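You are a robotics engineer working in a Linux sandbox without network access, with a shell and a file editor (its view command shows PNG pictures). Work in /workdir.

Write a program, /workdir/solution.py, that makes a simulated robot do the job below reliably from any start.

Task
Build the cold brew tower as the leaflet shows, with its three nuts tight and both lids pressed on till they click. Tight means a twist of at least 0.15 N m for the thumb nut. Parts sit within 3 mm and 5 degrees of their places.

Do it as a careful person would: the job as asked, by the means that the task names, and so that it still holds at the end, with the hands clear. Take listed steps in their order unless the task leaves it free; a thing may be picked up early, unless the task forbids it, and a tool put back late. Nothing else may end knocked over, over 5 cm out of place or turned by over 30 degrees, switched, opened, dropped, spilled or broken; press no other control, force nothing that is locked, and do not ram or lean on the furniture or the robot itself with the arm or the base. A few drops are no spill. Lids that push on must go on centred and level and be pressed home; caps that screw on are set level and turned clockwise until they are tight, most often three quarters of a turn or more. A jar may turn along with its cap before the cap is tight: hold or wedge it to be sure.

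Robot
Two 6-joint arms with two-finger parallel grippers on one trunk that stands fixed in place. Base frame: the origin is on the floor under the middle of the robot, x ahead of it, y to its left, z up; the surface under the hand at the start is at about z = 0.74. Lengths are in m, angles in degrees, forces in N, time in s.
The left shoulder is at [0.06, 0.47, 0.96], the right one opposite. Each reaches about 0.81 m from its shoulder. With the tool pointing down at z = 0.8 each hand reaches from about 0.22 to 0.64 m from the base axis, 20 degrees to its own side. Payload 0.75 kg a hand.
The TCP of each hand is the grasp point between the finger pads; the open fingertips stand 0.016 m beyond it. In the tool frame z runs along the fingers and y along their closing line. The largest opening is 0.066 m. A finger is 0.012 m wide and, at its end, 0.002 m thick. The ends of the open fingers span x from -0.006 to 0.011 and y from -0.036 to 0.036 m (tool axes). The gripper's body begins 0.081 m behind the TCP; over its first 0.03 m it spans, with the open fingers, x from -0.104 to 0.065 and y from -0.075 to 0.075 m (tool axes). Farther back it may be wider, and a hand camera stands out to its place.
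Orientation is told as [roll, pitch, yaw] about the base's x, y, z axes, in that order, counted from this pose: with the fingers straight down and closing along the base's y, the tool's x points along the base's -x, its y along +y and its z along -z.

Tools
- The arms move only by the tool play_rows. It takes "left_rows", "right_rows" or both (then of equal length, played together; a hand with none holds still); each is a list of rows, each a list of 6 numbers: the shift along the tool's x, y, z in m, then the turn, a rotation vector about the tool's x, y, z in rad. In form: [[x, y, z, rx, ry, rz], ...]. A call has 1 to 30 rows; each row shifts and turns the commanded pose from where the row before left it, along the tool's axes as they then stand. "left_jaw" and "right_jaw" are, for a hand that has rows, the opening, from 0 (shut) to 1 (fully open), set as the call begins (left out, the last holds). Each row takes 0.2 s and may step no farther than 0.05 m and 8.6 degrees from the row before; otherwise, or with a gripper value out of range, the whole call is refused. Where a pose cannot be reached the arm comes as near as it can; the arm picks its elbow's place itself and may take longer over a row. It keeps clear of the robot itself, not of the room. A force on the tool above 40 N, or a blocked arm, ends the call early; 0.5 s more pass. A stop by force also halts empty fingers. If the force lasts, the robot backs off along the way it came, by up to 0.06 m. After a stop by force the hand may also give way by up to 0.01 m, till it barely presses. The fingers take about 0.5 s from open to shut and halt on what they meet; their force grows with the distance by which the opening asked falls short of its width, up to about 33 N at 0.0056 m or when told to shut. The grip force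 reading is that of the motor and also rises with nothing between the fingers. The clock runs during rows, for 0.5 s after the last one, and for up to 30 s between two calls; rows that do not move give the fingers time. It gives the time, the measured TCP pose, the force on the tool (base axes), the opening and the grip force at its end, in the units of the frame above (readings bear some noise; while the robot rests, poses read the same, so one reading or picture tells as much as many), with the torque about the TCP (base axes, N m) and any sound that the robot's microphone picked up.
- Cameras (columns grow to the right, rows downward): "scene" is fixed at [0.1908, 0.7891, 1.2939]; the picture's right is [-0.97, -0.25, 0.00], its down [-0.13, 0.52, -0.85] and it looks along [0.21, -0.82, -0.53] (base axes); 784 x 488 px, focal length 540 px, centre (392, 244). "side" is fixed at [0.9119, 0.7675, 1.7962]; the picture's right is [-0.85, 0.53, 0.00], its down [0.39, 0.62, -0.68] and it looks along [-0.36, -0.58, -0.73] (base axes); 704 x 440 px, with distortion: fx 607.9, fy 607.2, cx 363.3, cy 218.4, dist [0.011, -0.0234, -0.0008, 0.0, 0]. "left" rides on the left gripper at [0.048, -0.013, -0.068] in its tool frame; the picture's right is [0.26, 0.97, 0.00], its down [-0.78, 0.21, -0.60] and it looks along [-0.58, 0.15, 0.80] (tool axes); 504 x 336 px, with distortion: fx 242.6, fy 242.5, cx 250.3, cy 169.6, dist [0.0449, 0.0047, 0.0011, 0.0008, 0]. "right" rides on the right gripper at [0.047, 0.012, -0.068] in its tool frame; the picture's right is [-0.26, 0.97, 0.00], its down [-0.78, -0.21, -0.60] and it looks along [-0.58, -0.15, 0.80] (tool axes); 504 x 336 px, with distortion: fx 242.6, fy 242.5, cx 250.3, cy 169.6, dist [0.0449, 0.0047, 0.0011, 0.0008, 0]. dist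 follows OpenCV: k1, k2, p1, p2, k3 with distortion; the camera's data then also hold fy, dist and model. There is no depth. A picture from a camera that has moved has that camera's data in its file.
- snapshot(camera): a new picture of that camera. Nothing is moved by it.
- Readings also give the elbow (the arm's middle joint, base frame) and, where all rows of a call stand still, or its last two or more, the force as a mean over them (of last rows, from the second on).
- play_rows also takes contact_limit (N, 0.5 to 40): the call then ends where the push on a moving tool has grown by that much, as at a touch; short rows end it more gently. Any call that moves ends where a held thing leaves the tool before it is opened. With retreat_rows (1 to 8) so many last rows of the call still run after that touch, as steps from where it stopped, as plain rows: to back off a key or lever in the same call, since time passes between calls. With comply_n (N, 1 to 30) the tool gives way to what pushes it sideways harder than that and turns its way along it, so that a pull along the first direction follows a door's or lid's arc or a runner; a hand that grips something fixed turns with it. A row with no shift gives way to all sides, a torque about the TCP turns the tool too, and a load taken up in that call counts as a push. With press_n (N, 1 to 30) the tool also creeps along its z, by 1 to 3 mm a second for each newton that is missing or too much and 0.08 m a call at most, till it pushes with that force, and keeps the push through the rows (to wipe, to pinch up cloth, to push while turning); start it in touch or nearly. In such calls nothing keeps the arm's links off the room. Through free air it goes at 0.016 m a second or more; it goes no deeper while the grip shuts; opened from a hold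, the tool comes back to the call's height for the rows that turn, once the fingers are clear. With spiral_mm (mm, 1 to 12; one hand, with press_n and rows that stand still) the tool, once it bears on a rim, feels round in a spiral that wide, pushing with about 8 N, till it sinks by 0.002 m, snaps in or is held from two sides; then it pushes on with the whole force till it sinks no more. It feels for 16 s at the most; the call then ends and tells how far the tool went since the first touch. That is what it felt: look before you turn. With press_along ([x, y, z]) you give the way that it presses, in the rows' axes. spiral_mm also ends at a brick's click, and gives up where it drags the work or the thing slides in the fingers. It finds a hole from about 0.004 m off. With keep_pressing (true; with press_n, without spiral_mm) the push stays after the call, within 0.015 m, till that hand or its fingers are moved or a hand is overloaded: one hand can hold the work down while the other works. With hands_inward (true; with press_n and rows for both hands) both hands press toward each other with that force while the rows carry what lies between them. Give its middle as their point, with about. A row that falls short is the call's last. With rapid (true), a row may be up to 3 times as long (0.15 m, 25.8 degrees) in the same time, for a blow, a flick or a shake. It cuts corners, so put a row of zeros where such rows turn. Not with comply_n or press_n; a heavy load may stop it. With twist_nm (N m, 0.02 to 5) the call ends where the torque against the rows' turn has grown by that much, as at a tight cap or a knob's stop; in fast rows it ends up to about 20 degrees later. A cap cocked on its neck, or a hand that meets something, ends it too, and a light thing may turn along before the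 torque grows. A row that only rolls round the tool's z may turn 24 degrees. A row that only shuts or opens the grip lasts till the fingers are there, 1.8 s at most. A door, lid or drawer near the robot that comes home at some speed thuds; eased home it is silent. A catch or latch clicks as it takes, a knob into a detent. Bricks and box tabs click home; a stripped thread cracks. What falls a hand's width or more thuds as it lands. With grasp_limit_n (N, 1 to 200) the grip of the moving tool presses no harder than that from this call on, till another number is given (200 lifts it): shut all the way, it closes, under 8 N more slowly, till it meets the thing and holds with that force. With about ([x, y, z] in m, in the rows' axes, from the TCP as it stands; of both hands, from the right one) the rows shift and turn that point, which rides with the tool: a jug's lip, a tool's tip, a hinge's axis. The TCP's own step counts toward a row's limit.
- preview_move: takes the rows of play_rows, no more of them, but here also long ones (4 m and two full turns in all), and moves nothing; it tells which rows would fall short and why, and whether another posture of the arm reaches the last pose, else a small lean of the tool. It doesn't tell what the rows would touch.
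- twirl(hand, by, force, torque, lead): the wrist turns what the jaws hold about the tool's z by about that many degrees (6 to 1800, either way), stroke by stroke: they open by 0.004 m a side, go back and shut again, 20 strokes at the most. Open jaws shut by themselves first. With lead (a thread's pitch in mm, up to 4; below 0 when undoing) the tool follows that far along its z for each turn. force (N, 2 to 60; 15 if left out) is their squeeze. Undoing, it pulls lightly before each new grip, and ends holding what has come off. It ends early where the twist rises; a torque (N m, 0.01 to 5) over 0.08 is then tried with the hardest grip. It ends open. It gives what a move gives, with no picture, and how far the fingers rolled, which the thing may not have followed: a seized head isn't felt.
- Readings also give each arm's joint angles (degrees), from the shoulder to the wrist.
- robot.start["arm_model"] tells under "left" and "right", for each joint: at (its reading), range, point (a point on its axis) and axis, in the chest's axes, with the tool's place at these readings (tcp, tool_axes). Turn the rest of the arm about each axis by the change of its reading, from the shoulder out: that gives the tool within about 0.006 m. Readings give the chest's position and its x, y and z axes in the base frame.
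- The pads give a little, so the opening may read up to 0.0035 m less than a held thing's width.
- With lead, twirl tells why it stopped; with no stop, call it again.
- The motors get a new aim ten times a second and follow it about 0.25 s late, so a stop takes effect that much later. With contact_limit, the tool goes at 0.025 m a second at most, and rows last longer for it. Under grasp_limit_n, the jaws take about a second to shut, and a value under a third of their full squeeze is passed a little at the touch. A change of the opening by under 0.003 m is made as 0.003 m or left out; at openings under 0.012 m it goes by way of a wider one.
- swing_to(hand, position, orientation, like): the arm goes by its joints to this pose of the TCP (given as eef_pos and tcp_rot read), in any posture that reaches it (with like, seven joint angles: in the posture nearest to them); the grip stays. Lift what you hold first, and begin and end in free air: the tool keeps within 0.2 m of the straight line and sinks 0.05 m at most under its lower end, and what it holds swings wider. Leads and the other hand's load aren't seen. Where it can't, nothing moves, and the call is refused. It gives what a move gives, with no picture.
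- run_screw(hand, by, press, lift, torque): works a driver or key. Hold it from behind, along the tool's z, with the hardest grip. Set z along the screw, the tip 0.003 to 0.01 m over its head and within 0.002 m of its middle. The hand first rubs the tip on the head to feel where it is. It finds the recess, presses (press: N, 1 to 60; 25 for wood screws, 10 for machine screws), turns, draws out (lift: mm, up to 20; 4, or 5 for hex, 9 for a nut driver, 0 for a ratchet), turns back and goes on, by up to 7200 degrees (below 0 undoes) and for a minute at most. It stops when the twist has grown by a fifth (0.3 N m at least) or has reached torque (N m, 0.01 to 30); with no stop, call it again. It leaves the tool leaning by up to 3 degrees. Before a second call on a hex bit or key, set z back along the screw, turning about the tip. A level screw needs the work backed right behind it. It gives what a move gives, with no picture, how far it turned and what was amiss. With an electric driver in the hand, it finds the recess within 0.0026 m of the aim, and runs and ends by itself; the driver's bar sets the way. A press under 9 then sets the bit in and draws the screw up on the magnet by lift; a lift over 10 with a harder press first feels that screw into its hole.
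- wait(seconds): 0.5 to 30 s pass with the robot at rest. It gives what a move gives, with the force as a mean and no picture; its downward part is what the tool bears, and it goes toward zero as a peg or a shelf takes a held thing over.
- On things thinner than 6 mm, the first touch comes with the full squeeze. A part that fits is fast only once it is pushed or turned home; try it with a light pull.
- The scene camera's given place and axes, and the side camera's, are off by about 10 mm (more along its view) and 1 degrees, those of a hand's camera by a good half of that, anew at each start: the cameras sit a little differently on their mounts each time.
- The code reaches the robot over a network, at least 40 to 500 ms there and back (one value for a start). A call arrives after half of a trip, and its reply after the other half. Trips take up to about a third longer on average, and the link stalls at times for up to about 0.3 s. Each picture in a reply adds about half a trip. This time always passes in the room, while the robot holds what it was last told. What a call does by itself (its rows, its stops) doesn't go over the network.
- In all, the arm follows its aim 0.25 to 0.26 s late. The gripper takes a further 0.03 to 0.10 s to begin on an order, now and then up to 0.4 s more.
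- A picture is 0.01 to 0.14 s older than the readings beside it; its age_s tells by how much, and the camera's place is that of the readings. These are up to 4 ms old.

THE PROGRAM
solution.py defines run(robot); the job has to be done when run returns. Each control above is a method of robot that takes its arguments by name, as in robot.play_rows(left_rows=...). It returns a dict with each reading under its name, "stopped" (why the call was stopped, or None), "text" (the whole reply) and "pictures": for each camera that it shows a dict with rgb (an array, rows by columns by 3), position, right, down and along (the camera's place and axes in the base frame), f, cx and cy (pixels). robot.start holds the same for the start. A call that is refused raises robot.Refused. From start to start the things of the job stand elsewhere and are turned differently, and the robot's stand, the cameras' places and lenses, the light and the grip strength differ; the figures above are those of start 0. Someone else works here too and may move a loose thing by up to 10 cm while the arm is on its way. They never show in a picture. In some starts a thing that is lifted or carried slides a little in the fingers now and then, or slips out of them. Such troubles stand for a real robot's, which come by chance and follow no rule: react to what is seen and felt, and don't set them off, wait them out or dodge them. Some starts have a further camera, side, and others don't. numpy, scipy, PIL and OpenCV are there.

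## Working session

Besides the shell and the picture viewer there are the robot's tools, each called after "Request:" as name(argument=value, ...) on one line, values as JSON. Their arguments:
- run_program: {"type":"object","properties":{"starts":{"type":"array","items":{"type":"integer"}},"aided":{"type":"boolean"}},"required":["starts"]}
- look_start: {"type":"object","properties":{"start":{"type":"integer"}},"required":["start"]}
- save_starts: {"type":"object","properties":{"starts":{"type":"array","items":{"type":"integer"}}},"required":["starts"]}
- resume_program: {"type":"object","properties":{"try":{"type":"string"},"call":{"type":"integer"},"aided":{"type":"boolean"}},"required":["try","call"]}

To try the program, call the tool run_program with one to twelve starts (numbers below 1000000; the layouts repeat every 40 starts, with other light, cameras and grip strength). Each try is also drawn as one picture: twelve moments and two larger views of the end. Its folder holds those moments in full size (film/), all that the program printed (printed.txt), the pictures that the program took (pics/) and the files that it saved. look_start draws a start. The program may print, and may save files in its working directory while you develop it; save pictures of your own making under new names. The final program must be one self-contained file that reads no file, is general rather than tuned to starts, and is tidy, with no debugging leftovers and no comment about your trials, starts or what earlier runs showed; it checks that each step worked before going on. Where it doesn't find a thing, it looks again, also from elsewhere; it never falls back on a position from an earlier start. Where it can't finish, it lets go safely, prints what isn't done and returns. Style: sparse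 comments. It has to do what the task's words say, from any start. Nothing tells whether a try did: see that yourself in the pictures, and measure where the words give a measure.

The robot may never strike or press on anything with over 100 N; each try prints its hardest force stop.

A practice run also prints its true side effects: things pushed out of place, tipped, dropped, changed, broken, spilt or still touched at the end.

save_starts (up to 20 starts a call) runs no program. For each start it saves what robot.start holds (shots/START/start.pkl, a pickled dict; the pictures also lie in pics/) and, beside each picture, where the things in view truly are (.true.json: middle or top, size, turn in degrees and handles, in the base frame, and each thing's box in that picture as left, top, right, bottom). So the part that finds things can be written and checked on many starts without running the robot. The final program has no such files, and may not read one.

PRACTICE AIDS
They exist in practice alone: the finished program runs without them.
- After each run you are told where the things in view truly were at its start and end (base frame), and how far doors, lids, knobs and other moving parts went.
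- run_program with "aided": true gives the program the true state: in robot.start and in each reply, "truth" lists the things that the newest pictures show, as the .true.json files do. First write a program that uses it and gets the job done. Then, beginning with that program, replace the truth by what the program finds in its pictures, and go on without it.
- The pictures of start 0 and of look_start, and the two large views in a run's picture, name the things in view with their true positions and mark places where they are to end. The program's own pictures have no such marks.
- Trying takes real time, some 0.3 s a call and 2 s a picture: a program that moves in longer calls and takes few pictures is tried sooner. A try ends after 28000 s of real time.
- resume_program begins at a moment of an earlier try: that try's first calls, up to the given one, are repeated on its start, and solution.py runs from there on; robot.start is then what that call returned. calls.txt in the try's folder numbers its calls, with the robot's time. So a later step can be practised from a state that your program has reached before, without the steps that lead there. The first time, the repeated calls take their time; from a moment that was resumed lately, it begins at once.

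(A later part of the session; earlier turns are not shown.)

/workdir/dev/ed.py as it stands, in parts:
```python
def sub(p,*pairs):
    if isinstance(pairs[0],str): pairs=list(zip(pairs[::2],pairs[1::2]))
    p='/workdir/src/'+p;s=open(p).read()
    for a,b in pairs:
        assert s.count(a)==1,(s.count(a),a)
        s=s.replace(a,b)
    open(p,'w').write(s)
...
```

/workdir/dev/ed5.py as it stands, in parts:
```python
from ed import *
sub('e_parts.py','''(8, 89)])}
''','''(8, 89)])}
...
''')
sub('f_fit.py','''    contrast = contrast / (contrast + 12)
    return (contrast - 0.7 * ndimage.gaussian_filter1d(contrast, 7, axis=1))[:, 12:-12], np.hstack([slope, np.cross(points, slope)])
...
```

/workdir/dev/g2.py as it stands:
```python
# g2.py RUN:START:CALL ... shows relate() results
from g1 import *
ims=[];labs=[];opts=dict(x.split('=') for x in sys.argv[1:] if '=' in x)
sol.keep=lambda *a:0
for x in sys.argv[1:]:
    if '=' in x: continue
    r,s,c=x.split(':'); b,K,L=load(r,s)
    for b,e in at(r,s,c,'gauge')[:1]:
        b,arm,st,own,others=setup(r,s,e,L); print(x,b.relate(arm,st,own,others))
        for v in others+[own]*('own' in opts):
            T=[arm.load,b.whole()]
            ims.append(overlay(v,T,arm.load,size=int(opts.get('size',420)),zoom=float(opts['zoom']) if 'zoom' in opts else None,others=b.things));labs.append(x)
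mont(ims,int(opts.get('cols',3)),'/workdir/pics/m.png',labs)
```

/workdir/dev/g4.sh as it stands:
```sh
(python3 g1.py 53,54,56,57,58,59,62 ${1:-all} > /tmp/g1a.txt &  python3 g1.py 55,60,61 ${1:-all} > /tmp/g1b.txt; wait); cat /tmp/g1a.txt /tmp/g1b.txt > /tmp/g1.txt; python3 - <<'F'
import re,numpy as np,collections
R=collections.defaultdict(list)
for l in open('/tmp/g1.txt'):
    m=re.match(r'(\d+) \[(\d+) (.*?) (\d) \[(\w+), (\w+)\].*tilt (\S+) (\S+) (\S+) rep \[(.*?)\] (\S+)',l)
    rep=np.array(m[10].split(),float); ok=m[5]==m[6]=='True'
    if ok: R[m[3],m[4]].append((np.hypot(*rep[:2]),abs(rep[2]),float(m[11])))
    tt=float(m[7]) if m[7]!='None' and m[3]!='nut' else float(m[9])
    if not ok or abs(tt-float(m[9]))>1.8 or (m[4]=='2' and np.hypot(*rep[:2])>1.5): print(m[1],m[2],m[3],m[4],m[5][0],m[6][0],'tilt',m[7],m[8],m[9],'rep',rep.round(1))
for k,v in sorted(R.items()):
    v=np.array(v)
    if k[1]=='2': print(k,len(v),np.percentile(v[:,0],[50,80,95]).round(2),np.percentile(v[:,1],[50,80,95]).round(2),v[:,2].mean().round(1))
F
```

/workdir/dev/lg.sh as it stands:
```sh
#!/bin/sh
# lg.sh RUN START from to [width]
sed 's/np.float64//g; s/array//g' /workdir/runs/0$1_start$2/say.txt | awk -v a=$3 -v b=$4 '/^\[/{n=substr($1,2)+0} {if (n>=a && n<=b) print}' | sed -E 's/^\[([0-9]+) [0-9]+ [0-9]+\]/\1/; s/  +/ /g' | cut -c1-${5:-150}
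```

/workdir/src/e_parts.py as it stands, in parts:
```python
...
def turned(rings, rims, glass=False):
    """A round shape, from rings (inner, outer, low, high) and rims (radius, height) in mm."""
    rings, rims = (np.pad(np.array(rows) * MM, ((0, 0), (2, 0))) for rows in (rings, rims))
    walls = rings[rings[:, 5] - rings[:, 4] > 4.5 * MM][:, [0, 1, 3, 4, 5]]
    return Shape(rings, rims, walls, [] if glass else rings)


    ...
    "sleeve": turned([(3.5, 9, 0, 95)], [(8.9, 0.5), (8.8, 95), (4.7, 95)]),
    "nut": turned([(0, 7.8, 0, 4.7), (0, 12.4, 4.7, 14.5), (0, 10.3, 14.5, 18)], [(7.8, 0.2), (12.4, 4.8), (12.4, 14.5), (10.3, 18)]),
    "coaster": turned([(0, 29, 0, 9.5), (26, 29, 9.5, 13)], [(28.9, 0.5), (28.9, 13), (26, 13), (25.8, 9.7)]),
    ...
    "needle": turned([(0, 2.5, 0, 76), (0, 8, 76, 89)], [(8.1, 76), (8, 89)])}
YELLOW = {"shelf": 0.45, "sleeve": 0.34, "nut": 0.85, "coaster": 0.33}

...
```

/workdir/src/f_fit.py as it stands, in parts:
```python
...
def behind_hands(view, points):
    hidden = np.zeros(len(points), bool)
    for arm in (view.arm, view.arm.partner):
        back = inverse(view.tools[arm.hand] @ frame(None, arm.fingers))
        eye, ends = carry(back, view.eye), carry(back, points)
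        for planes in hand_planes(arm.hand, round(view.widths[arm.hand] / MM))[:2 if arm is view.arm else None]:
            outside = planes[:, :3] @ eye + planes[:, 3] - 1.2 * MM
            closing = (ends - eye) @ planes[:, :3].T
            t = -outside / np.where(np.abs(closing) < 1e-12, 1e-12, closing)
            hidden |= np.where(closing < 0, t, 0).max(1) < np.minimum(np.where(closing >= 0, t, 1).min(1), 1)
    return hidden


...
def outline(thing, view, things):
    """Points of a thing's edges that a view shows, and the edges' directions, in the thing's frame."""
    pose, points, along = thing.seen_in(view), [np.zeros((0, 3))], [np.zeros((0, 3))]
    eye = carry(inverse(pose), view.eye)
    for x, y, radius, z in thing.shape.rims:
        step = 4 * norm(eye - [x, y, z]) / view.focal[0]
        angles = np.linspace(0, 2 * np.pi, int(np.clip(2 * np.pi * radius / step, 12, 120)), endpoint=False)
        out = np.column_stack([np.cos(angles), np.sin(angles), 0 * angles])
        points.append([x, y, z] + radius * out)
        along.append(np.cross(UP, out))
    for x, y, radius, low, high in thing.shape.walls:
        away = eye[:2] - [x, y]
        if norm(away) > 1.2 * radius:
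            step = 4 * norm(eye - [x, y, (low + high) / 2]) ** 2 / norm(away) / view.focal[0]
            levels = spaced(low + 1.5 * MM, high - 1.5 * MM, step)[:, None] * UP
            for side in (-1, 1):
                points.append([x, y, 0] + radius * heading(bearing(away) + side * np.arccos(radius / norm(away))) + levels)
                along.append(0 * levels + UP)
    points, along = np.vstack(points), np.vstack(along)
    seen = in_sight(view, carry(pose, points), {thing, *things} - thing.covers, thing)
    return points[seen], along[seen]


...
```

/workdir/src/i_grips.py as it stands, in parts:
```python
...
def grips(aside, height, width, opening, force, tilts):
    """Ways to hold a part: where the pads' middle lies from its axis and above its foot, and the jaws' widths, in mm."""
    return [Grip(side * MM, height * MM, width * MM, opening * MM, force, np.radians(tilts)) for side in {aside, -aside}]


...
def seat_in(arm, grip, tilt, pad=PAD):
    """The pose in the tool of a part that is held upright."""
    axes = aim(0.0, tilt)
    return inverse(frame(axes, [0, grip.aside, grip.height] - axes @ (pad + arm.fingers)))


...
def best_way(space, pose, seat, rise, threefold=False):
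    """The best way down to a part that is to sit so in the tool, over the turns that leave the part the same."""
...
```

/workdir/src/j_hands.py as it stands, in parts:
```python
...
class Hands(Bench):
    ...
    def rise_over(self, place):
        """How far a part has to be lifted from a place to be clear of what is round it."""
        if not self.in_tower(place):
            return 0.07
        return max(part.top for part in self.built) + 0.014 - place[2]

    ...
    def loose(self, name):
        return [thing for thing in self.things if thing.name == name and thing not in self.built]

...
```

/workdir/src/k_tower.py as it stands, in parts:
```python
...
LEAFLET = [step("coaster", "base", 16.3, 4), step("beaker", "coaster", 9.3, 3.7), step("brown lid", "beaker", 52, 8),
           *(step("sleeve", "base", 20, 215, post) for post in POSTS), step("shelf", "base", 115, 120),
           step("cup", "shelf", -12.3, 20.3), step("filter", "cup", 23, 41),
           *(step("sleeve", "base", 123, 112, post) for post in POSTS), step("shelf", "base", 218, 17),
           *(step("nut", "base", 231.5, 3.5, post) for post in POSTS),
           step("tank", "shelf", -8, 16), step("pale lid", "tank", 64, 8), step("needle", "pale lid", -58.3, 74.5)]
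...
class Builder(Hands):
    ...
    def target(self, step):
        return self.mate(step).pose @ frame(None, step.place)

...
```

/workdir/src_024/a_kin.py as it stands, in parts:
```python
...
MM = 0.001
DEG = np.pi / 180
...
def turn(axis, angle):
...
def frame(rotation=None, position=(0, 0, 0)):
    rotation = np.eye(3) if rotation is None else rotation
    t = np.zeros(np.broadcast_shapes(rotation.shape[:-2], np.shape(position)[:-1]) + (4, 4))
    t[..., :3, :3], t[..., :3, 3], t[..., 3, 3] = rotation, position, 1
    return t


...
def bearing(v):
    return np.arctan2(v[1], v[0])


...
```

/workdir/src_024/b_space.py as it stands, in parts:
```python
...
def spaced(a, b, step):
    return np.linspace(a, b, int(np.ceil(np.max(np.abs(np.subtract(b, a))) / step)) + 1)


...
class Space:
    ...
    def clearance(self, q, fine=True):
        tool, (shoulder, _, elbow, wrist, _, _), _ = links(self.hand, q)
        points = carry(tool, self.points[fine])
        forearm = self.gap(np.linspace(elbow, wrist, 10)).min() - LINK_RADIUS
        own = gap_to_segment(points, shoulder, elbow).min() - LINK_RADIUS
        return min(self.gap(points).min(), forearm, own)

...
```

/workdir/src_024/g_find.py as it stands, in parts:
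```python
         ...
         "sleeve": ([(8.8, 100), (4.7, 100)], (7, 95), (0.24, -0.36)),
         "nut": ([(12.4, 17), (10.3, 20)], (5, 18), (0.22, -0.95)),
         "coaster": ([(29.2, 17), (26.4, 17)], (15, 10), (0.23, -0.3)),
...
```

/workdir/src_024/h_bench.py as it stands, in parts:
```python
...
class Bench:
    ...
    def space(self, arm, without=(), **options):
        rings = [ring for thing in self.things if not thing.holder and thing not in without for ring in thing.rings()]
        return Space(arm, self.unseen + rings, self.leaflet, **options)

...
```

```bash
cd /workdir/dev; export OMP_NUM_THREADS=1; python3 g2.py 24:55:1446 24:55:1507 24:60:1193 24:60:1420 24:61:1283 size=250 cols=6 own=1| cut -c1-230
```

```text
[0 0 1] in hand 7 [0.78 0.76 0.76 0.68 0.61 0.47 0.68] 0.7 [90. 41. 47.] pad [ 0.06  0.06 -0.63] foot [-0.04 -0.08 -0.65] [ 0.64 -0.15 -0.82] 66.0 arms [-1.24  2.19 -0.69]
[0 0 2] gauge 123/177 34/49 624/782 [0.81 0.79 0.8 ] tower [ 1.97 -1.52 -1.24] [0.03 0.   0.14] local [-0.49 -0.31  0.05] foot [ 0.09 -0.05 -0.04]
24:55:1446 True
[0 0 3] in hand 7 [0.67 0.72 0.58 0.72 0.63 0.46 0.62] 0.54 [90. 40. 47.] pad [-0. -0. -0.] foot [0. 0. 0.] [0. 0. 0.] 66.0 arms [-0.08  1.36 -1.86]
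[0 0 3] gauge 105/174 28/37 563/760 [0.18 0.76 0.82] tower [ 0.08 -0.03  0.03] [-0.01 -0.02  0.01] local [-0.03 -0.03  0.1 ] foot [0. 0. 0.]
24:55:1507 False
[0 0 4] in hand 7 [0.73 0.76 0.6  0.7  0.5  0.39 0.73] 0.75 [70. 52. 38.] pad [-0.09  0.24 -1.43] foot [-0.06  0.16 -1.45] [-0.09 -0.45 -0.43] 66.0 arms [-2.17  1.09 -1.47]
[0 0 4] gauge 107/155 36/52 368/495 [0.84 0.75 0.7 ] tower [-1.88  1.01 -1.6 ] [-0.02 -0.02 -0.44] local [0.01 0.03 0.05] foot [ 0.02  0.   -0.01]
24:60:1193 True
[0 0 5] in hand 7 [0.72 0.69 0.64 0.59 0.41 0.57 0.65] 0.45 [85. 46. 48.] pad [-0. -0. -0.] foot [ 0. -0.  0.] [0. 0. 0.] 66.0 arms [ 0.83 -0.77 -1.45]
[0 0 6] gauge 74/176 27/36 521/831 [0.35 0.73 0.71] tower [-0.18 -0.04  0.04] [-0.02  0.01  0.06] local [-0.18 -0.1   0.12] foot [ 0. -0.  0.]
24:60:1420 False
[0 0 7] in hand 7 [0.82 0.74 0.68 0.74 0.5  0.51 0.71] 0.71 [86. 53. 36.] pad [0.05 0.27 0.68] foot [-0.13  0.56  0.7 ] [-0.22 -2.1   0.23] 66.0 arms [ 1.58 -0.95  0.32]
[0 0 7] gauge 128/176 7/10 527/730 [0.83 0.67 0.68] tower [-1.28  0.93 -0.12] [0.02 0.04 0.17] local [-0.09  0.15 -0.  ] foot [-0.41  0.52 -0.39]
24:61:1283 True
```

View /workdir/pics/m.png

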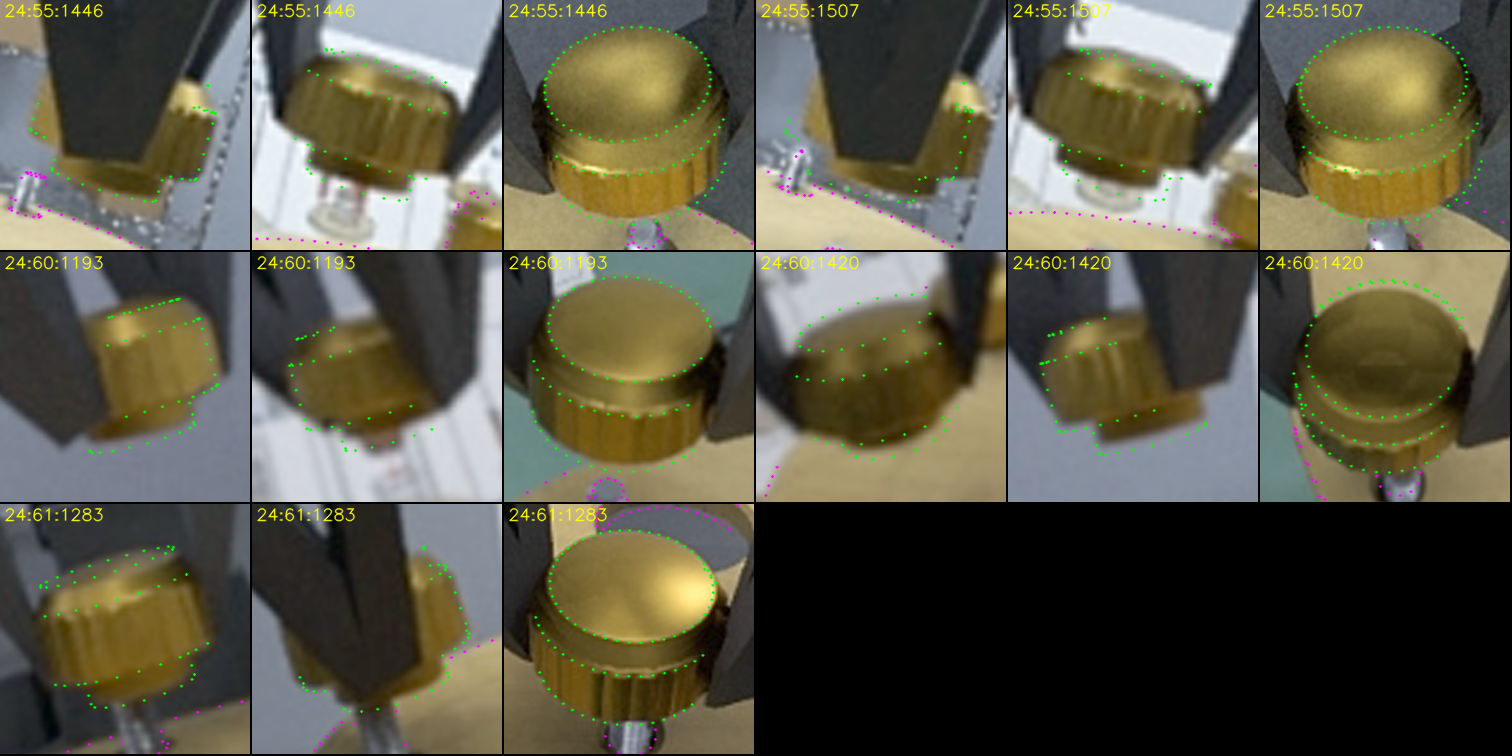

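```bash
cd /workdir/dev; export OMP_NUM_THREADS=1; cat > ed6.py <<'E'
from ed import *
sub('e_parts.py','''turned([(0, 7.8, 0, 4.7), (0, 12.4, 4.7, 14.5), (0, 10.3, 14.5, 18)], [(7.8, 0.2), (12.4, 4.8), (12.4, 14.5), (10.3, 18)]),''',
'''turned([(0, 7.8, 0, 4.7), (0, 12.3, 4.7, 13.7), (0, 10.3, 13.7, 17.1)], [(7.8, 0.2), (12.3, 4.8), (12.3, 13.7), (10.3, 17.1)]),''',
'"nut": 0.85','"nut": 0.7')
sub('f_fit.py','''spaced(low + 1.5 * MM, high - 1.5 * MM, step)''','''spaced(low + MM, high - MM, min(step, max((high - low) / 8, MM)))''',
'planes[:, 3] - 1.2 * MM','planes[:, 3] - 0.7 * MM')
sub('g_find.py','"nut": ([(12.4, 17), (10.3, 20)], (5, 18),','"nut": ([(12.3, 17), (10.3, 20)], (5, 18),')
E
python3 ed6.py; sh g4.sh nut;  python3 g2.py 24:55:1446 24:55:1507 24:60:1193 24:60:1420 size=250 cols=6 own=1| cut -c1-230
```

```text
('nut', '2') 31 [0.38 0.57 1.15] [0.06 0.12 0.24] 1.9
[0 0 0] in hand 2 [0.91 0.91] 0.85 [93. 49. 53.] pad [ 0.25 -0.15  0.04] foot [ 0.15 -0.31  0.01] [ 0.82 -0.25 -0.82] 66.0 arms [-1.12  2.15 -0.8 ]
[0 0 1] gauge 158/196 35/52 657/839 [0.78 0.77 0.8 ] tower [ 2.09 -1.64 -1.02] [0.03 0.01 0.11] local [-0.53 -0.26  0.1 ] foot [ 0.12 -0.13 -0.08]
24:55:1446 True
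[0 0 2] in hand 7 [0.82 0.82 0.78 0.8  0.77 0.59 0.76] 0.66 [97. 48. 54.] pad [0.65 0.03 0.28] foot [ 0.82 -0.03  0.24] [-0.39 -1.01  0.13] 66.0 arms [-0.46  2.06 -0.75]
[0 0 2] gauge 150/197 37/47 646/830 [0.67 0.75 0.82] tower [ 1.19 -1.77 -0.64] [0.02 0.   0.1 ] local [-0.01 -0.05  0.14] foot [-0.01 -0.25 -0.1 ]
24:55:1507 True
[0 0 2] in hand 1 [0.93] 0.86 [75. 57. 43.] pad [ 0.04  0.15 -0.59] foot [ 0.15  0.14 -0.62] [-0.56 -0.43  0.05] 66.0 arms [-2.28  1.41 -1.62]
[0 0 3] gauge 136/178 34/52 371/503 [0.86 0.75 0.68] tower [-1.87  0.99 -1.67] [-0.02 -0.03 -0.19] local [-0.29  0.19 -0.1 ] foot [ 0.31 -0.22 -0.24]
24:60:1193 True
[0 0 3] in hand 7 [0.8  0.78 0.75 0.78 0.45 0.58 0.72] 0.6 [97. 50. 53.] pad [-0.01 -0.56 -0.32] foot [ 0.01 -0.58 -0.31] [-0.05  0.31 -0.56] 66.0 arms [ 0.66 -0.71 -0.94]
[0 0 4] gauge 150/201 26/39 610/908 [0.54 0.72 0.71] tower [-0.83 -0.46 -1.47] [-0.04 -0.02 -0.56] local [-0.52 -0.11  0.1 ] foot [-0.11  0.13 -0.2 ]
24:60:1420 True
```

View /workdir/pics/m.png

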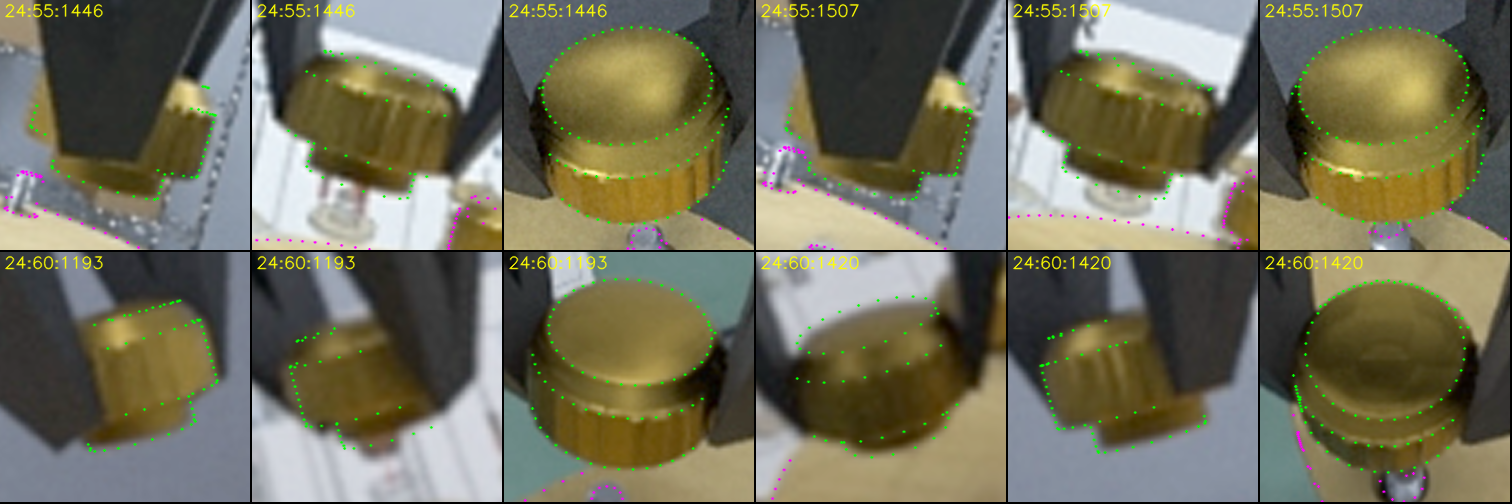

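```bash
cd /workdir/dev; export OMP_NUM_THREADS=1; for s in 53 54 55 56 59 60 61; do echo == $s; ./lg.sh 24 $s 0 3000 130 | awk '/=====/{on=($0~/shelf/)} on && /plan|grip|TROUBLE|CHECK|bring|DROPPED/' | head -24; done
```

```text
== 53
538 plan shelf left 1.26 (0.042, 50, ([-29., 55., 73., -56., 68., 122.]))
548 grip 52.0 [ 0.76 -0.06 2.88]
550 bring 1.25 [[-74.0, 33.0, 66.0, 51.0, 71.0, -89.0], [-74.0, 42.0, 76.0, 59.0, 60.0, -107.0]]
581 TROUBLE Trouble("the tower isn't where it was")
604 plan shelf right 0.87 (0.042, 50, ([ 29., 55., 75., 67., 50., -114.]))
613 grip 49.6 [ 0.78 -0.02 1.25]
615 bring 1.23 [[35.0, 20.0, 86.0, 51.0, 81.0, -103.0], [35.0, 31.0, 96.0, 56.0, 68.0, -121.0]]
648 TROUBLE Trouble("the tower isn't where it was")
670 plan shelf right 0.89 (0.042, 50, ([ 23., 50., 86., 67., 54., -124.]))
679 grip 49.8 [-0.19 -0.05 0.56]
681 bring 1.27 [[36.0, 16.0, 92.0, 53.0, 74.0, -99.0], [36.0, 28.0, 101.0, 60.0, 62.0, -119.0]]
722 CHECK shelf 0.73 290 [ 0.84 -1.05 0.84] [-0.07 0.52]
722 CHECKPOINT 7
1028 plan shelf left 1.34 (0.042, 20, ([-28., 41., 89., -15., 66., 145.]))
1041 grip 51.2 [-0.33 -0.03 1.1 ]
1043 bring 1.35 [[-58.0, 42.0, 38.0, 5.0, 82.0, -15.0], [-58.0, 41.0, 46.0, 5.0, 75.0, -16.0]]
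1054 TROUBLE Trouble("the tower isn't where it was")
1057 TROUBLE Trouble('no place to set the shelf down')
1058 TROUBLE Trouble('no place to set the shelf down')
1059 TROUBLE Trouble('no place to set the shelf down')
 say('TROUBLE', repr(error) if isinstance(error, Trouble) else _tb.format_exc()) #D
 if REC and a and a[0] == 'TROUBLE' and sum(' TROUBLE ' in l for l in LINES) > MAX_TROUBLE or REC and _time.time() - T0 > MAX_REAL
== 54
662 plan shelf left 1.2 (-0.042, 50, ([ -72., 45., 95., 81., 42., -124.]))
671 grip 53.9 [ 1.23 -0.38 1.33]
673 bring 1.15 [[-53.0, 46.0, 43.0, -48.0, 78.0, 80.0], [-53.0, 52.0, 57.0, -54.0, 65.0, 96.0]]
684 TROUBLE Trouble("the tower isn't where it was")
686 TROUBLE Trouble('no place to set the shelf down')
687 TROUBLE Trouble('no place to set the shelf down')
688 TROUBLE Trouble('no place to set the shelf down')
689 TROUBLE Trouble('no place to set the shelf down')
690 TROUBLE Trouble('no place to set the shelf down')
691 TROUBLE Trouble('no place to set the shelf down')
 say('TROUBLE', repr(error) if isinstance(error, Trouble) else _tb.format_exc()) #D
 if REC and a and a[0] == 'TROUBLE' and sum(' TROUBLE ' in l for l in LINES) > MAX_TROUBLE or REC and _time.time() - T0 > MAX_REAL
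== 55
551 plan shelf left 1.27 (0.042, 50, ([-24., 52., 79., -54., 69., 127.]))
558 grip 52.1 [-0.31 -0.28 2.46]
560 bring 1.26 [[-74.0, 36.0, 61.0, 51.0, 70.0, -82.0], [-74.0, 45.0, 72.0, 58.0, 58.0, -100.0]]
616 TROUBLE Trouble("the tower isn't where it was")
640 plan shelf left 0.64 (0.042, 40, ([-55., 60., 58., 47., 48., -86.]))
651 grip 50.2 [ 0.14 -1.22 2.31]
653 bring 0.98 [[-72.0, 40.0, 47.0, 37.0, 80.0, -75.0], [-72.0, 45.0, 64.0, 42.0, 63.0, -89.0]]
736 CHECK shelf 0.82 331 [ 0.6 -1.12 -0.38] [0.12 0.55]
736 CHECKPOINT 7
1068 plan shelf left 1.33 (0.042, 30, ([-16., 41., 91., -25., 69., 141.]))
1075 grip 51.2 [ 1.11 -0.36 0.89]
1077 bring 1.33 [[-64.0, 35.0, 55.0, 18.0, 66.0, -36.0], [-64.0, 35.0, 60.0, 19.0, 60.0, -38.0]]
1108 TROUBLE Trouble("the tower isn't where it was")
1130 plan shelf right 0.93 (-0.042, 30, ([41., 56., 63., 4., 31., -7.]))
1140 grip 51.2 [ 1.84 -0.49 -0.36]
1142 bring 1.31 [[48.0, 7.0, 96.0, -1.0, 48.0, 2.0], [48.0, 9.0, 100.0, -1.0, 42.0, 2.0]]
1198 CHECK shelf 0.52 219 [-1.73 -1.26 1.8 ] [-0.24 -0.92]
1198 CHECKPOINT 13
== 56
805 plan shelf left 1.24 (-0.042, 50, ([ -68., 37., 117., 89., 45., -145.]))
817 grip 51.4 [ 1.44 -1.14 3.58]
819 bring 1.25 [[-77.0, 37.0, 59.0, 50.0, 71.0, -82.0], [-77.0, 46.0, 70.0, 57.0, 60.0, -99.0]]
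891 DROPPED shelf [338.07 -13.48 984.63] 0.0 stopped in row 5 (left hand): the held thing left the tool; the commanded pose is now
891 TROUBLE Halted('the shelf has slipped from the fingers')
905 CHECK shelf 0.37 120 [-5.87 1.62 -2.26] [1.22 0. ]
912 CHECK shelf 0.35 264 [-5.32 1.13 -1.47] [-0.03 -0.47]
982 TROUBLE Trouble('the shelf is nowhere to be seen')
992 CHECK shelf 0.28 105 [0.53 0.1 0.83] [ 0.3 -0.05]
1002 CHECK shelf 0.3 231 [1.07 0.84 2.79] [-2.22 1.09]
1072 TROUBLE Trouble('the shelf is nowhere to be seen')
 say('TROUBLE', repr(error) if isinstance(error, Trouble) else _tb.format_exc()) #D
 if REC and a and a[0] == 'TROUBLE' and sum(' TROUBLE ' in l for l in LINES) > MAX_TROUBLE or REC and _time.time() - T0 > MAX_REAL
== 59
693 plan shelf left 1.24 (0.042, 50, ([-11., 41., 106., -52., 66., 146.]))
704 grip 54.9 [-1.06 -0.64 1.16]
706 bring 1.23 [[-77.0, 28.0, 75.0, 55.0, 79.0, -101.0], [-77.0, 39.0, 84.0, 60.0, 69.0, -118.0]]
728 TROUBLE Trouble("the tower isn't where it was")
754 plan shelf left 0.84 (0.042, 50, ([-34., 46., 97., 66., -23., -46.]))
766 grip 50.7 [-0.59 -0.66 0.89]
767 DROPPED shelf [460.95 71.63 806.6 ] 0.0 stopped in row 8 (left hand): the held thing left the tool; the commanded pose is now 
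767 TROUBLE Halted('the shelf has slipped from the fingers')
 self.take(arm, thing, grip, way, views)
 say('TROUBLE', repr(error) if isinstance(error, Trouble) else _tb.format_exc()) #D
 if REC and a and a[0] == 'TROUBLE' and sum(' TROUBLE ' in l for l in LINES) > MAX_TROUBLE or REC and _time.time() - T0 > MAX_REAL
== 60
525 plan shelf left 1.27 (0.042, 50, ([-19., 50., 85., -52., 71., 133.]))
534 grip 51.7 [ 0.83 -1.12 3.25]
536 bring 1.27 [[-73.0, 24.0, 81.0, 53.0, 68.0, -95.0], [-73.0, 35.0, 90.0, 62.0, 57.0, -114.0]]
549 TROUBLE Trouble("the tower isn't where it was")
575 plan shelf left 0.68 (0.042, 50, ([ -51., 54., 78., 80., 32., -109.]))
584 grip 50.3 [-0.08 0.15 1.83]
586 bring 1.27 [[-72.0, 25.0, 79.0, 52.0, 70.0, -92.0], [-72.0, 36.0, 88.0, 60.0, 58.0, -110.0]]
606 TROUBLE Trouble("the tower isn't where it was")
631 plan shelf left 0.65 (0.042, 50, ([ -49., 54., 79., 88., 22., -107.]))
641 grip 50.3 [ 0.74 -0.74 0.65]
643 bring 1.27 [[-72.0, 25.0, 80.0, 52.0, 68.0, -91.0], [-72.0, 35.0, 89.0, 61.0, 57.0, -110.0]]
764 CHECK shelf 0.68 285 [-0.1 -1.1 5.43] [-0.13 0.11]
772 CHECK shelf 0.64 537 [-0.28 -0.36 1.66] [-0.08 0.27]
772 CHECKPOINT 7
1091 plan shelf left 1.33 (0.042, 20, ([-15., 36., 99., -17., 61., 144.]))
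1099 grip 51.3 [-0.07 -0.01 0.02]
1101 bring 1.34 [[-58.0, 28.0, 62.0, 11.0, 74.0, -36.0], [-58.0, 29.0, 67.0, 11.0, 69.0, -37.0]]
1160 CHECK shelf 0.63 265 [-0.35 0.54 1.5 ] [-0.1 0.23]
1160 CHECKPOINT 13
== 61
484 plan shelf left 1.28 (0.042, 60, ([-23., 51., 90., -63., 73., 140.]))
497 grip 52.0 [ 1.85 -1.78 4.33]
498 DROPPED shelf [348.56 162.73 799.05] 0.0 stopped in row 5 (left hand): the held thing left the tool; the commanded pose is now
498 TROUBLE Halted('the shelf has slipped from the fingers')
527 plan shelf left 1.28 (0.042, 60, ([-23., 51., 91., -63., 73., 141.]))
536 grip 52.0 [ 1.55 -1.81 4.27]
537 DROPPED shelf [340.72 163.93 825.66] 0.0 stopped in row 10 (left hand): the held thing left the tool; the commanded pose is no
537 TROUBLE Halted('the shelf has slipped from the fingers')
566 plan shelf left 1.27 (0.042, 60, ([-23., 48., 98., -68., 68., 143.]))
576 grip 52.4 [ 1.13 -1.73 4.17]
578 bring 1.28 [[-77.0, 28.0, 81.0, 66.0, 63.0, -96.0], [-77.0, 40.0, 87.0, 77.0, 56.0, -117.0]]
579 DROPPED shelf [ 312.89 43.63 1263.58] 0.0 stopped in row 27 (left hand): the held thing left the tool; the commanded pose is n
579 TROUBLE Halted('the shelf has slipped from the fingers')
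614 plan shelf left 1.28 (0.042, 60, ([-31., 50., 93., -77., 61., 137.]))
624 grip 52.7 [ 0.12 -0.56 1.8 ]
626 bring 1.27 [[-76.0, 27.0, 81.0, 63.0, 60.0, -96.0], [-76.0, 39.0, 88.0, 75.0, 53.0, -118.0]]
680 CHECK shelf 0.94 365 [0.31 0.16 1. ] [0.33 0.01]
680 CHECKPOINT 7
958 plan shelf left 1.34 (0.042, 20, ([-25., 30., 110., -18., 55., 146.]))
966 grip 51.0 [-0.56 -0.02 0.51]
968 bring 1.34 [[-61.0, 36.0, 48.0, 7.0, 78.0, -21.0], [-61.0, 36.0, 55.0, 7.0, 72.0, -22.0]]
1042 CHECK shelf 0.91 392 [-0.1 -0.67 -0.37] [-0.29 0.31]
1042 CHECKPOINT 13
```

```bash
cd /workdir/dev; export OMP_NUM_THREADS=1; cat > s1.py <<'E'
from ks import *
for s in (53,54,55,59,61):
    b=ld(24,'cp_6',s); st=LEAFLET[6]; tg=b.target(st); print(s,tg[:3,3]*1000,np.degrees(bearing(tg[:,0])).round())
    for arm in b.arms:
        th=[t for t in b.loose('shelf')][0]
        for tilt in (0,10,20,30,35,40,45):
            best=[]
            for grip in grips(42,4,52,66,200,[tilt]):
                there=b.space(arm,[th],width=.059,other=False);here=b.space(arm,[th],width=.066,other=False)
                for spin in range(0,120,4):
                    seat=seat_in(arm,grip,tilt*DEG)@frame(turn(2,spin*DEG))
                    put=best_way(there,tg,seat,b.rise_over(tg[:3,3]),True)
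                    if put.mark>0: best.append((round(put.mark,2),round(grip.aside*1000),spin,round(best_way(here,th.pose,seat,.07,True).mark,2),round(min(there.clearance(q) for q in put.path)*1000,1)))
            best.sort(reverse=True); print('  ',arm.hand[0],tilt,len(best),[tuple(map(float,x)) for x in best[:2]])
E
python3 s1.py | cut -c1-130
```

```text
53 [364.61 -61.33 855.7 ] 1.0
   l 0 0 []
   l 10 0 []
   l 20 9 [(0.12, 42.0, 44.0, 1.33, 0.9), (0.12, -42.0, 8.0, 1.33, 0.9)]
   l 30 10 [(0.2, -42.0, 16.0, 1.33, 1.6), (0.15, 42.0, 104.0, 1.31, 1.3)]
   l 35 14 [(0.62, 42.0, 112.0, 1.29, 4.7), (0.56, -42.0, 8.0, 1.32, 4.3)]
   l 40 18 [(1.12, 42.0, 116.0, 1.28, 8.4), (1.02, -42.0, 4.0, 1.31, 7.7)]
   l 45 21 [(1.25, 42.0, 116.0, 1.28, 12.5), (1.25, -42.0, 4.0, 1.3, 13.2)]
   r 0 28 [(0.91, 42.0, 20.0, -9.0, 6.7), (0.78, -42.0, 112.0, -9.0, 5.8)]
   r 10 30 [(1.18, 42.0, 52.0, -9.0, 8.6), (0.99, 42.0, 48.0, -9.0, 7.3)]
   r 20 15 [(0.1, 42.0, 112.0, -9.0, 0.8), (0.1, -42.0, 8.0, -9.0, 0.8)]
   r 30 14 [(0.29, 42.0, 104.0, -9.0, 2.2), (0.29, -42.0, 16.0, -9.0, 2.3)]
   r 35 17 [(0.63, 42.0, 112.0, -9.0, 4.8), (0.62, 42.0, 108.0, -9.0, 4.8)]
   r 40 21 [(1.13, -42.0, 4.0, -9.0, 8.4), (1.09, 42.0, 116.0, -9.0, 8.2)]
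   r 45 21 [(1.25, 42.0, 116.0, -9.0, 13.5), (1.25, -42.0, 4.0, -9.0, 13.0)]
54 [ 332.57 -126.34  857.57] 6.0
   l 0 0 []
   l 10 0 []
   l 20 0 []
   l 30 3 [(0.05, 42.0, 44.0, 0.27, 0.4), (0.01, -42.0, 116.0, 1.31, 0.1)]
   l 35 6 [(0.56, -42.0, 8.0, 1.3, 4.6), (0.14, 42.0, 44.0, -1.59, 1.1)]
   l 40 12 [(1.06, -42.0, 4.0, 1.29, 8.0), (0.96, -42.0, 8.0, 1.27, 7.3)]
   l 45 15 [(1.25, -42.0, 4.0, 1.23, 12.9), (1.24, -42.0, 0.0, 1.22, 11.7)]
   r 0 29 [(0.91, 42.0, 20.0, -0.25, 6.7), (0.76, -42.0, 112.0, -1.21, 5.6)]
   r 10 30 [(1.17, 42.0, 52.0, 0.12, 8.5), (0.98, 42.0, 48.0, -0.2, 7.2)]
   r 20 15 [(0.1, 42.0, 112.0, -1.15, 0.8), (0.1, -42.0, 76.0, -2.27, 0.8)]
   r 30 12 [(0.27, 42.0, 104.0, -0.95, 2.2), (0.16, -42.0, 16.0, -0.29, 1.3)]
   r 35 15 [(0.62, 42.0, 112.0, -1.74, 4.8), (0.62, -42.0, 8.0, -1.0, 4.8)]
   r 40 18 [(1.11, -42.0, 4.0, -1.68, 8.4), (0.99, 42.0, 116.0, -2.18, 7.5)]
   r 45 22 [(1.26, 42.0, 116.0, -2.38, 13.5), (1.25, -42.0, 4.0, -2.15, 13.2)]
55 [361.91 -81.01 856.23] -4.0
   l 0 0 []
   l 10 0 []
   l 20 2 [(0.06, 42.0, 44.0, 1.33, 0.5), (0.06, -42.0, 76.0, 1.32, 0.5)]
   l 30 5 [(0.1, 42.0, 108.0, 1.32, 0.8), (0.04, 42.0, 112.0, 1.32, 0.4)]
   l 35 11 [(0.61, 42.0, 108.0, 1.28, 4.8), (0.6, 42.0, 112.0, 1.28, 4.6)]
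   l 40 18 [(1.07, 42.0, 116.0, 1.28, 8.0), (1.07, -42.0, 4.0, 1.3, 8.0)]
   l 45 20 [(1.26, 42.0, 116.0, 1.28, 13.7), (1.25, -42.0, 4.0, 1.28, 13.3)]
   r 0 29 [(0.91, 42.0, 20.0, -9.0, 6.7), (0.77, -42.0, 112.0, -9.0, 5.7)]
   r 10 31 [(1.18, 42.0, 52.0, -9.0, 8.6), (0.99, 42.0, 48.0, -9.0, 7.3)]
   r 20 12 [(0.1, 42.0, 112.0, -9.0, 0.8), (0.1, -42.0, 8.0, -9.0, 0.8)]
   r 30 11 [(0.28, 42.0, 104.0, -9.0, 2.2), (0.17, -42.0, 16.0, -9.0, 1.4)]
   r 35 15 [(0.62, 42.0, 108.0, -9.0, 4.8), (0.6, 42.0, 112.0, -9.0, 4.6)]
   r 40 18 [(1.11, -42.0, 4.0, -9.0, 8.3), (1.07, 42.0, 116.0, -9.0, 8.0)]
   r 45 22 [(1.25, 42.0, 116.0, -9.0, 13.7), (1.25, -42.0, 4.0, -9.0, 13.3)]
59 [336.48 -18.52 861.16] 4.0
   l 0 21 [(0.86, -42.0, 100.0, 1.35, 6.4), (0.62, 42.0, 8.0, 1.35, 4.7)]
   l 10 25 [(0.97, 42.0, 52.0, 1.33, 7.1), (0.94, -42.0, 68.0, 1.33, 7.7)]
   l 20 8 [(0.07, -42.0, 76.0, 1.31, 0.6), (0.05, -42.0, 8.0, 1.33, 0.4)]
   l 30 7 [(0.24, 42.0, 104.0, 1.32, 1.9), (0.19, -42.0, 16.0, 1.32, 1.5)]
   l 35 12 [(0.64, 42.0, 112.0, 1.3, 4.9), (0.64, -42.0, 8.0, 1.29, 5.0)]
   l 40 14 [(1.12, 42.0, 116.0, 1.26, 8.4), (1.11, -42.0, 4.0, 1.25, 8.3)]
   l 45 18 [(1.26, 42.0, 116.0, 1.16, 13.6), (1.25, -42.0, 4.0, 1.04, 13.3)]
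   r 0 21 [(0.72, -42.0, 112.0, -9.0, 5.3), (0.62, 42.0, 20.0, -9.0, 4.6)]
   r 10 26 [(1.12, 42.0, 52.0, -9.0, 8.2), (1.02, 42.0, 48.0, -9.0, 7.5)]
   r 20 10 [(0.06, 42.0, 24.0, -9.0, 0.5), (0.06, -42.0, 76.0, -9.0, 0.6)]
   r 30 9 [(0.24, 42.0, 104.0, -9.0, 1.9), (0.22, -42.0, 16.0, -9.0, 1.7)]
   r 35 14 [(0.58, 42.0, 108.0, -9.0, 4.5), (0.56, -42.0, 12.0, -9.0, 4.4)]
   r 40 19 [(1.0, -42.0, 4.0, -9.0, 7.6), (0.98, 42.0, 116.0, -9.0, 7.4)]
   r 45 20 [(1.25, -42.0, 4.0, -9.0, 13.1), (1.24, 42.0, 116.0, -9.0, 11.8)]
61 [338.61 -60.83 855.92] 2.0
   l 0 0 []
   l 10 12 [(0.12, 42.0, 116.0, 1.34, 1.0), (0.12, -42.0, 4.0, 1.34, 1.0)]
   l 20 11 [(0.09, -42.0, 96.0, 1.33, 0.7), (0.09, -42.0, 76.0, 1.33, 0.7)]
   l 30 12 [(0.26, 42.0, 104.0, 1.31, 2.2), (0.15, -42.0, 16.0, 1.29, 1.2)]
   l 35 14 [(0.6, 42.0, 108.0, 1.3, 4.7), (0.57, -42.0, 8.0, 1.3, 4.4)]
   l 40 20 [(1.08, -42.0, 4.0, 1.28, 8.1), (1.06, 42.0, 116.0, 1.3, 7.9)]
   l 45 21 [(1.25, 42.0, 116.0, 1.3, 13.3), (1.25, -42.0, 4.0, 1.25, 13.1)]
   r 0 28 [(0.88, 42.0, 20.0, -9.0, 6.5), (0.78, -42.0, 112.0, -9.0, 5.8)]
   r 10 32 [(1.15, 42.0, 52.0, -9.0, 8.7), (1.0, -42.0, 68.0, -9.0, 7.3)]
   r 20 15 [(0.13, 42.0, 44.0, -9.0, 1.0), (0.12, -42.0, 8.0, -9.0, 1.0)]
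   r 30 12 [(0.25, -42.0, 16.0, -9.0, 2.0), (0.21, 42.0, 104.0, -9.0, 1.7)]
   r 35 15 [(0.67, -42.0, 8.0, -9.0, 5.1), (0.66, 42.0, 112.0, -9.0, 5.1)]
   r 40 19 [(1.14, 42.0, 116.0, -9.0, 8.5), (1.13, -42.0, 4.0, -9.0, 8.4)]
   r 45 23 [(1.25, 42.0, 116.0, -9.0, 13.3), (1.25, -42.0, 4.0, -9.0, 13.3)]
```

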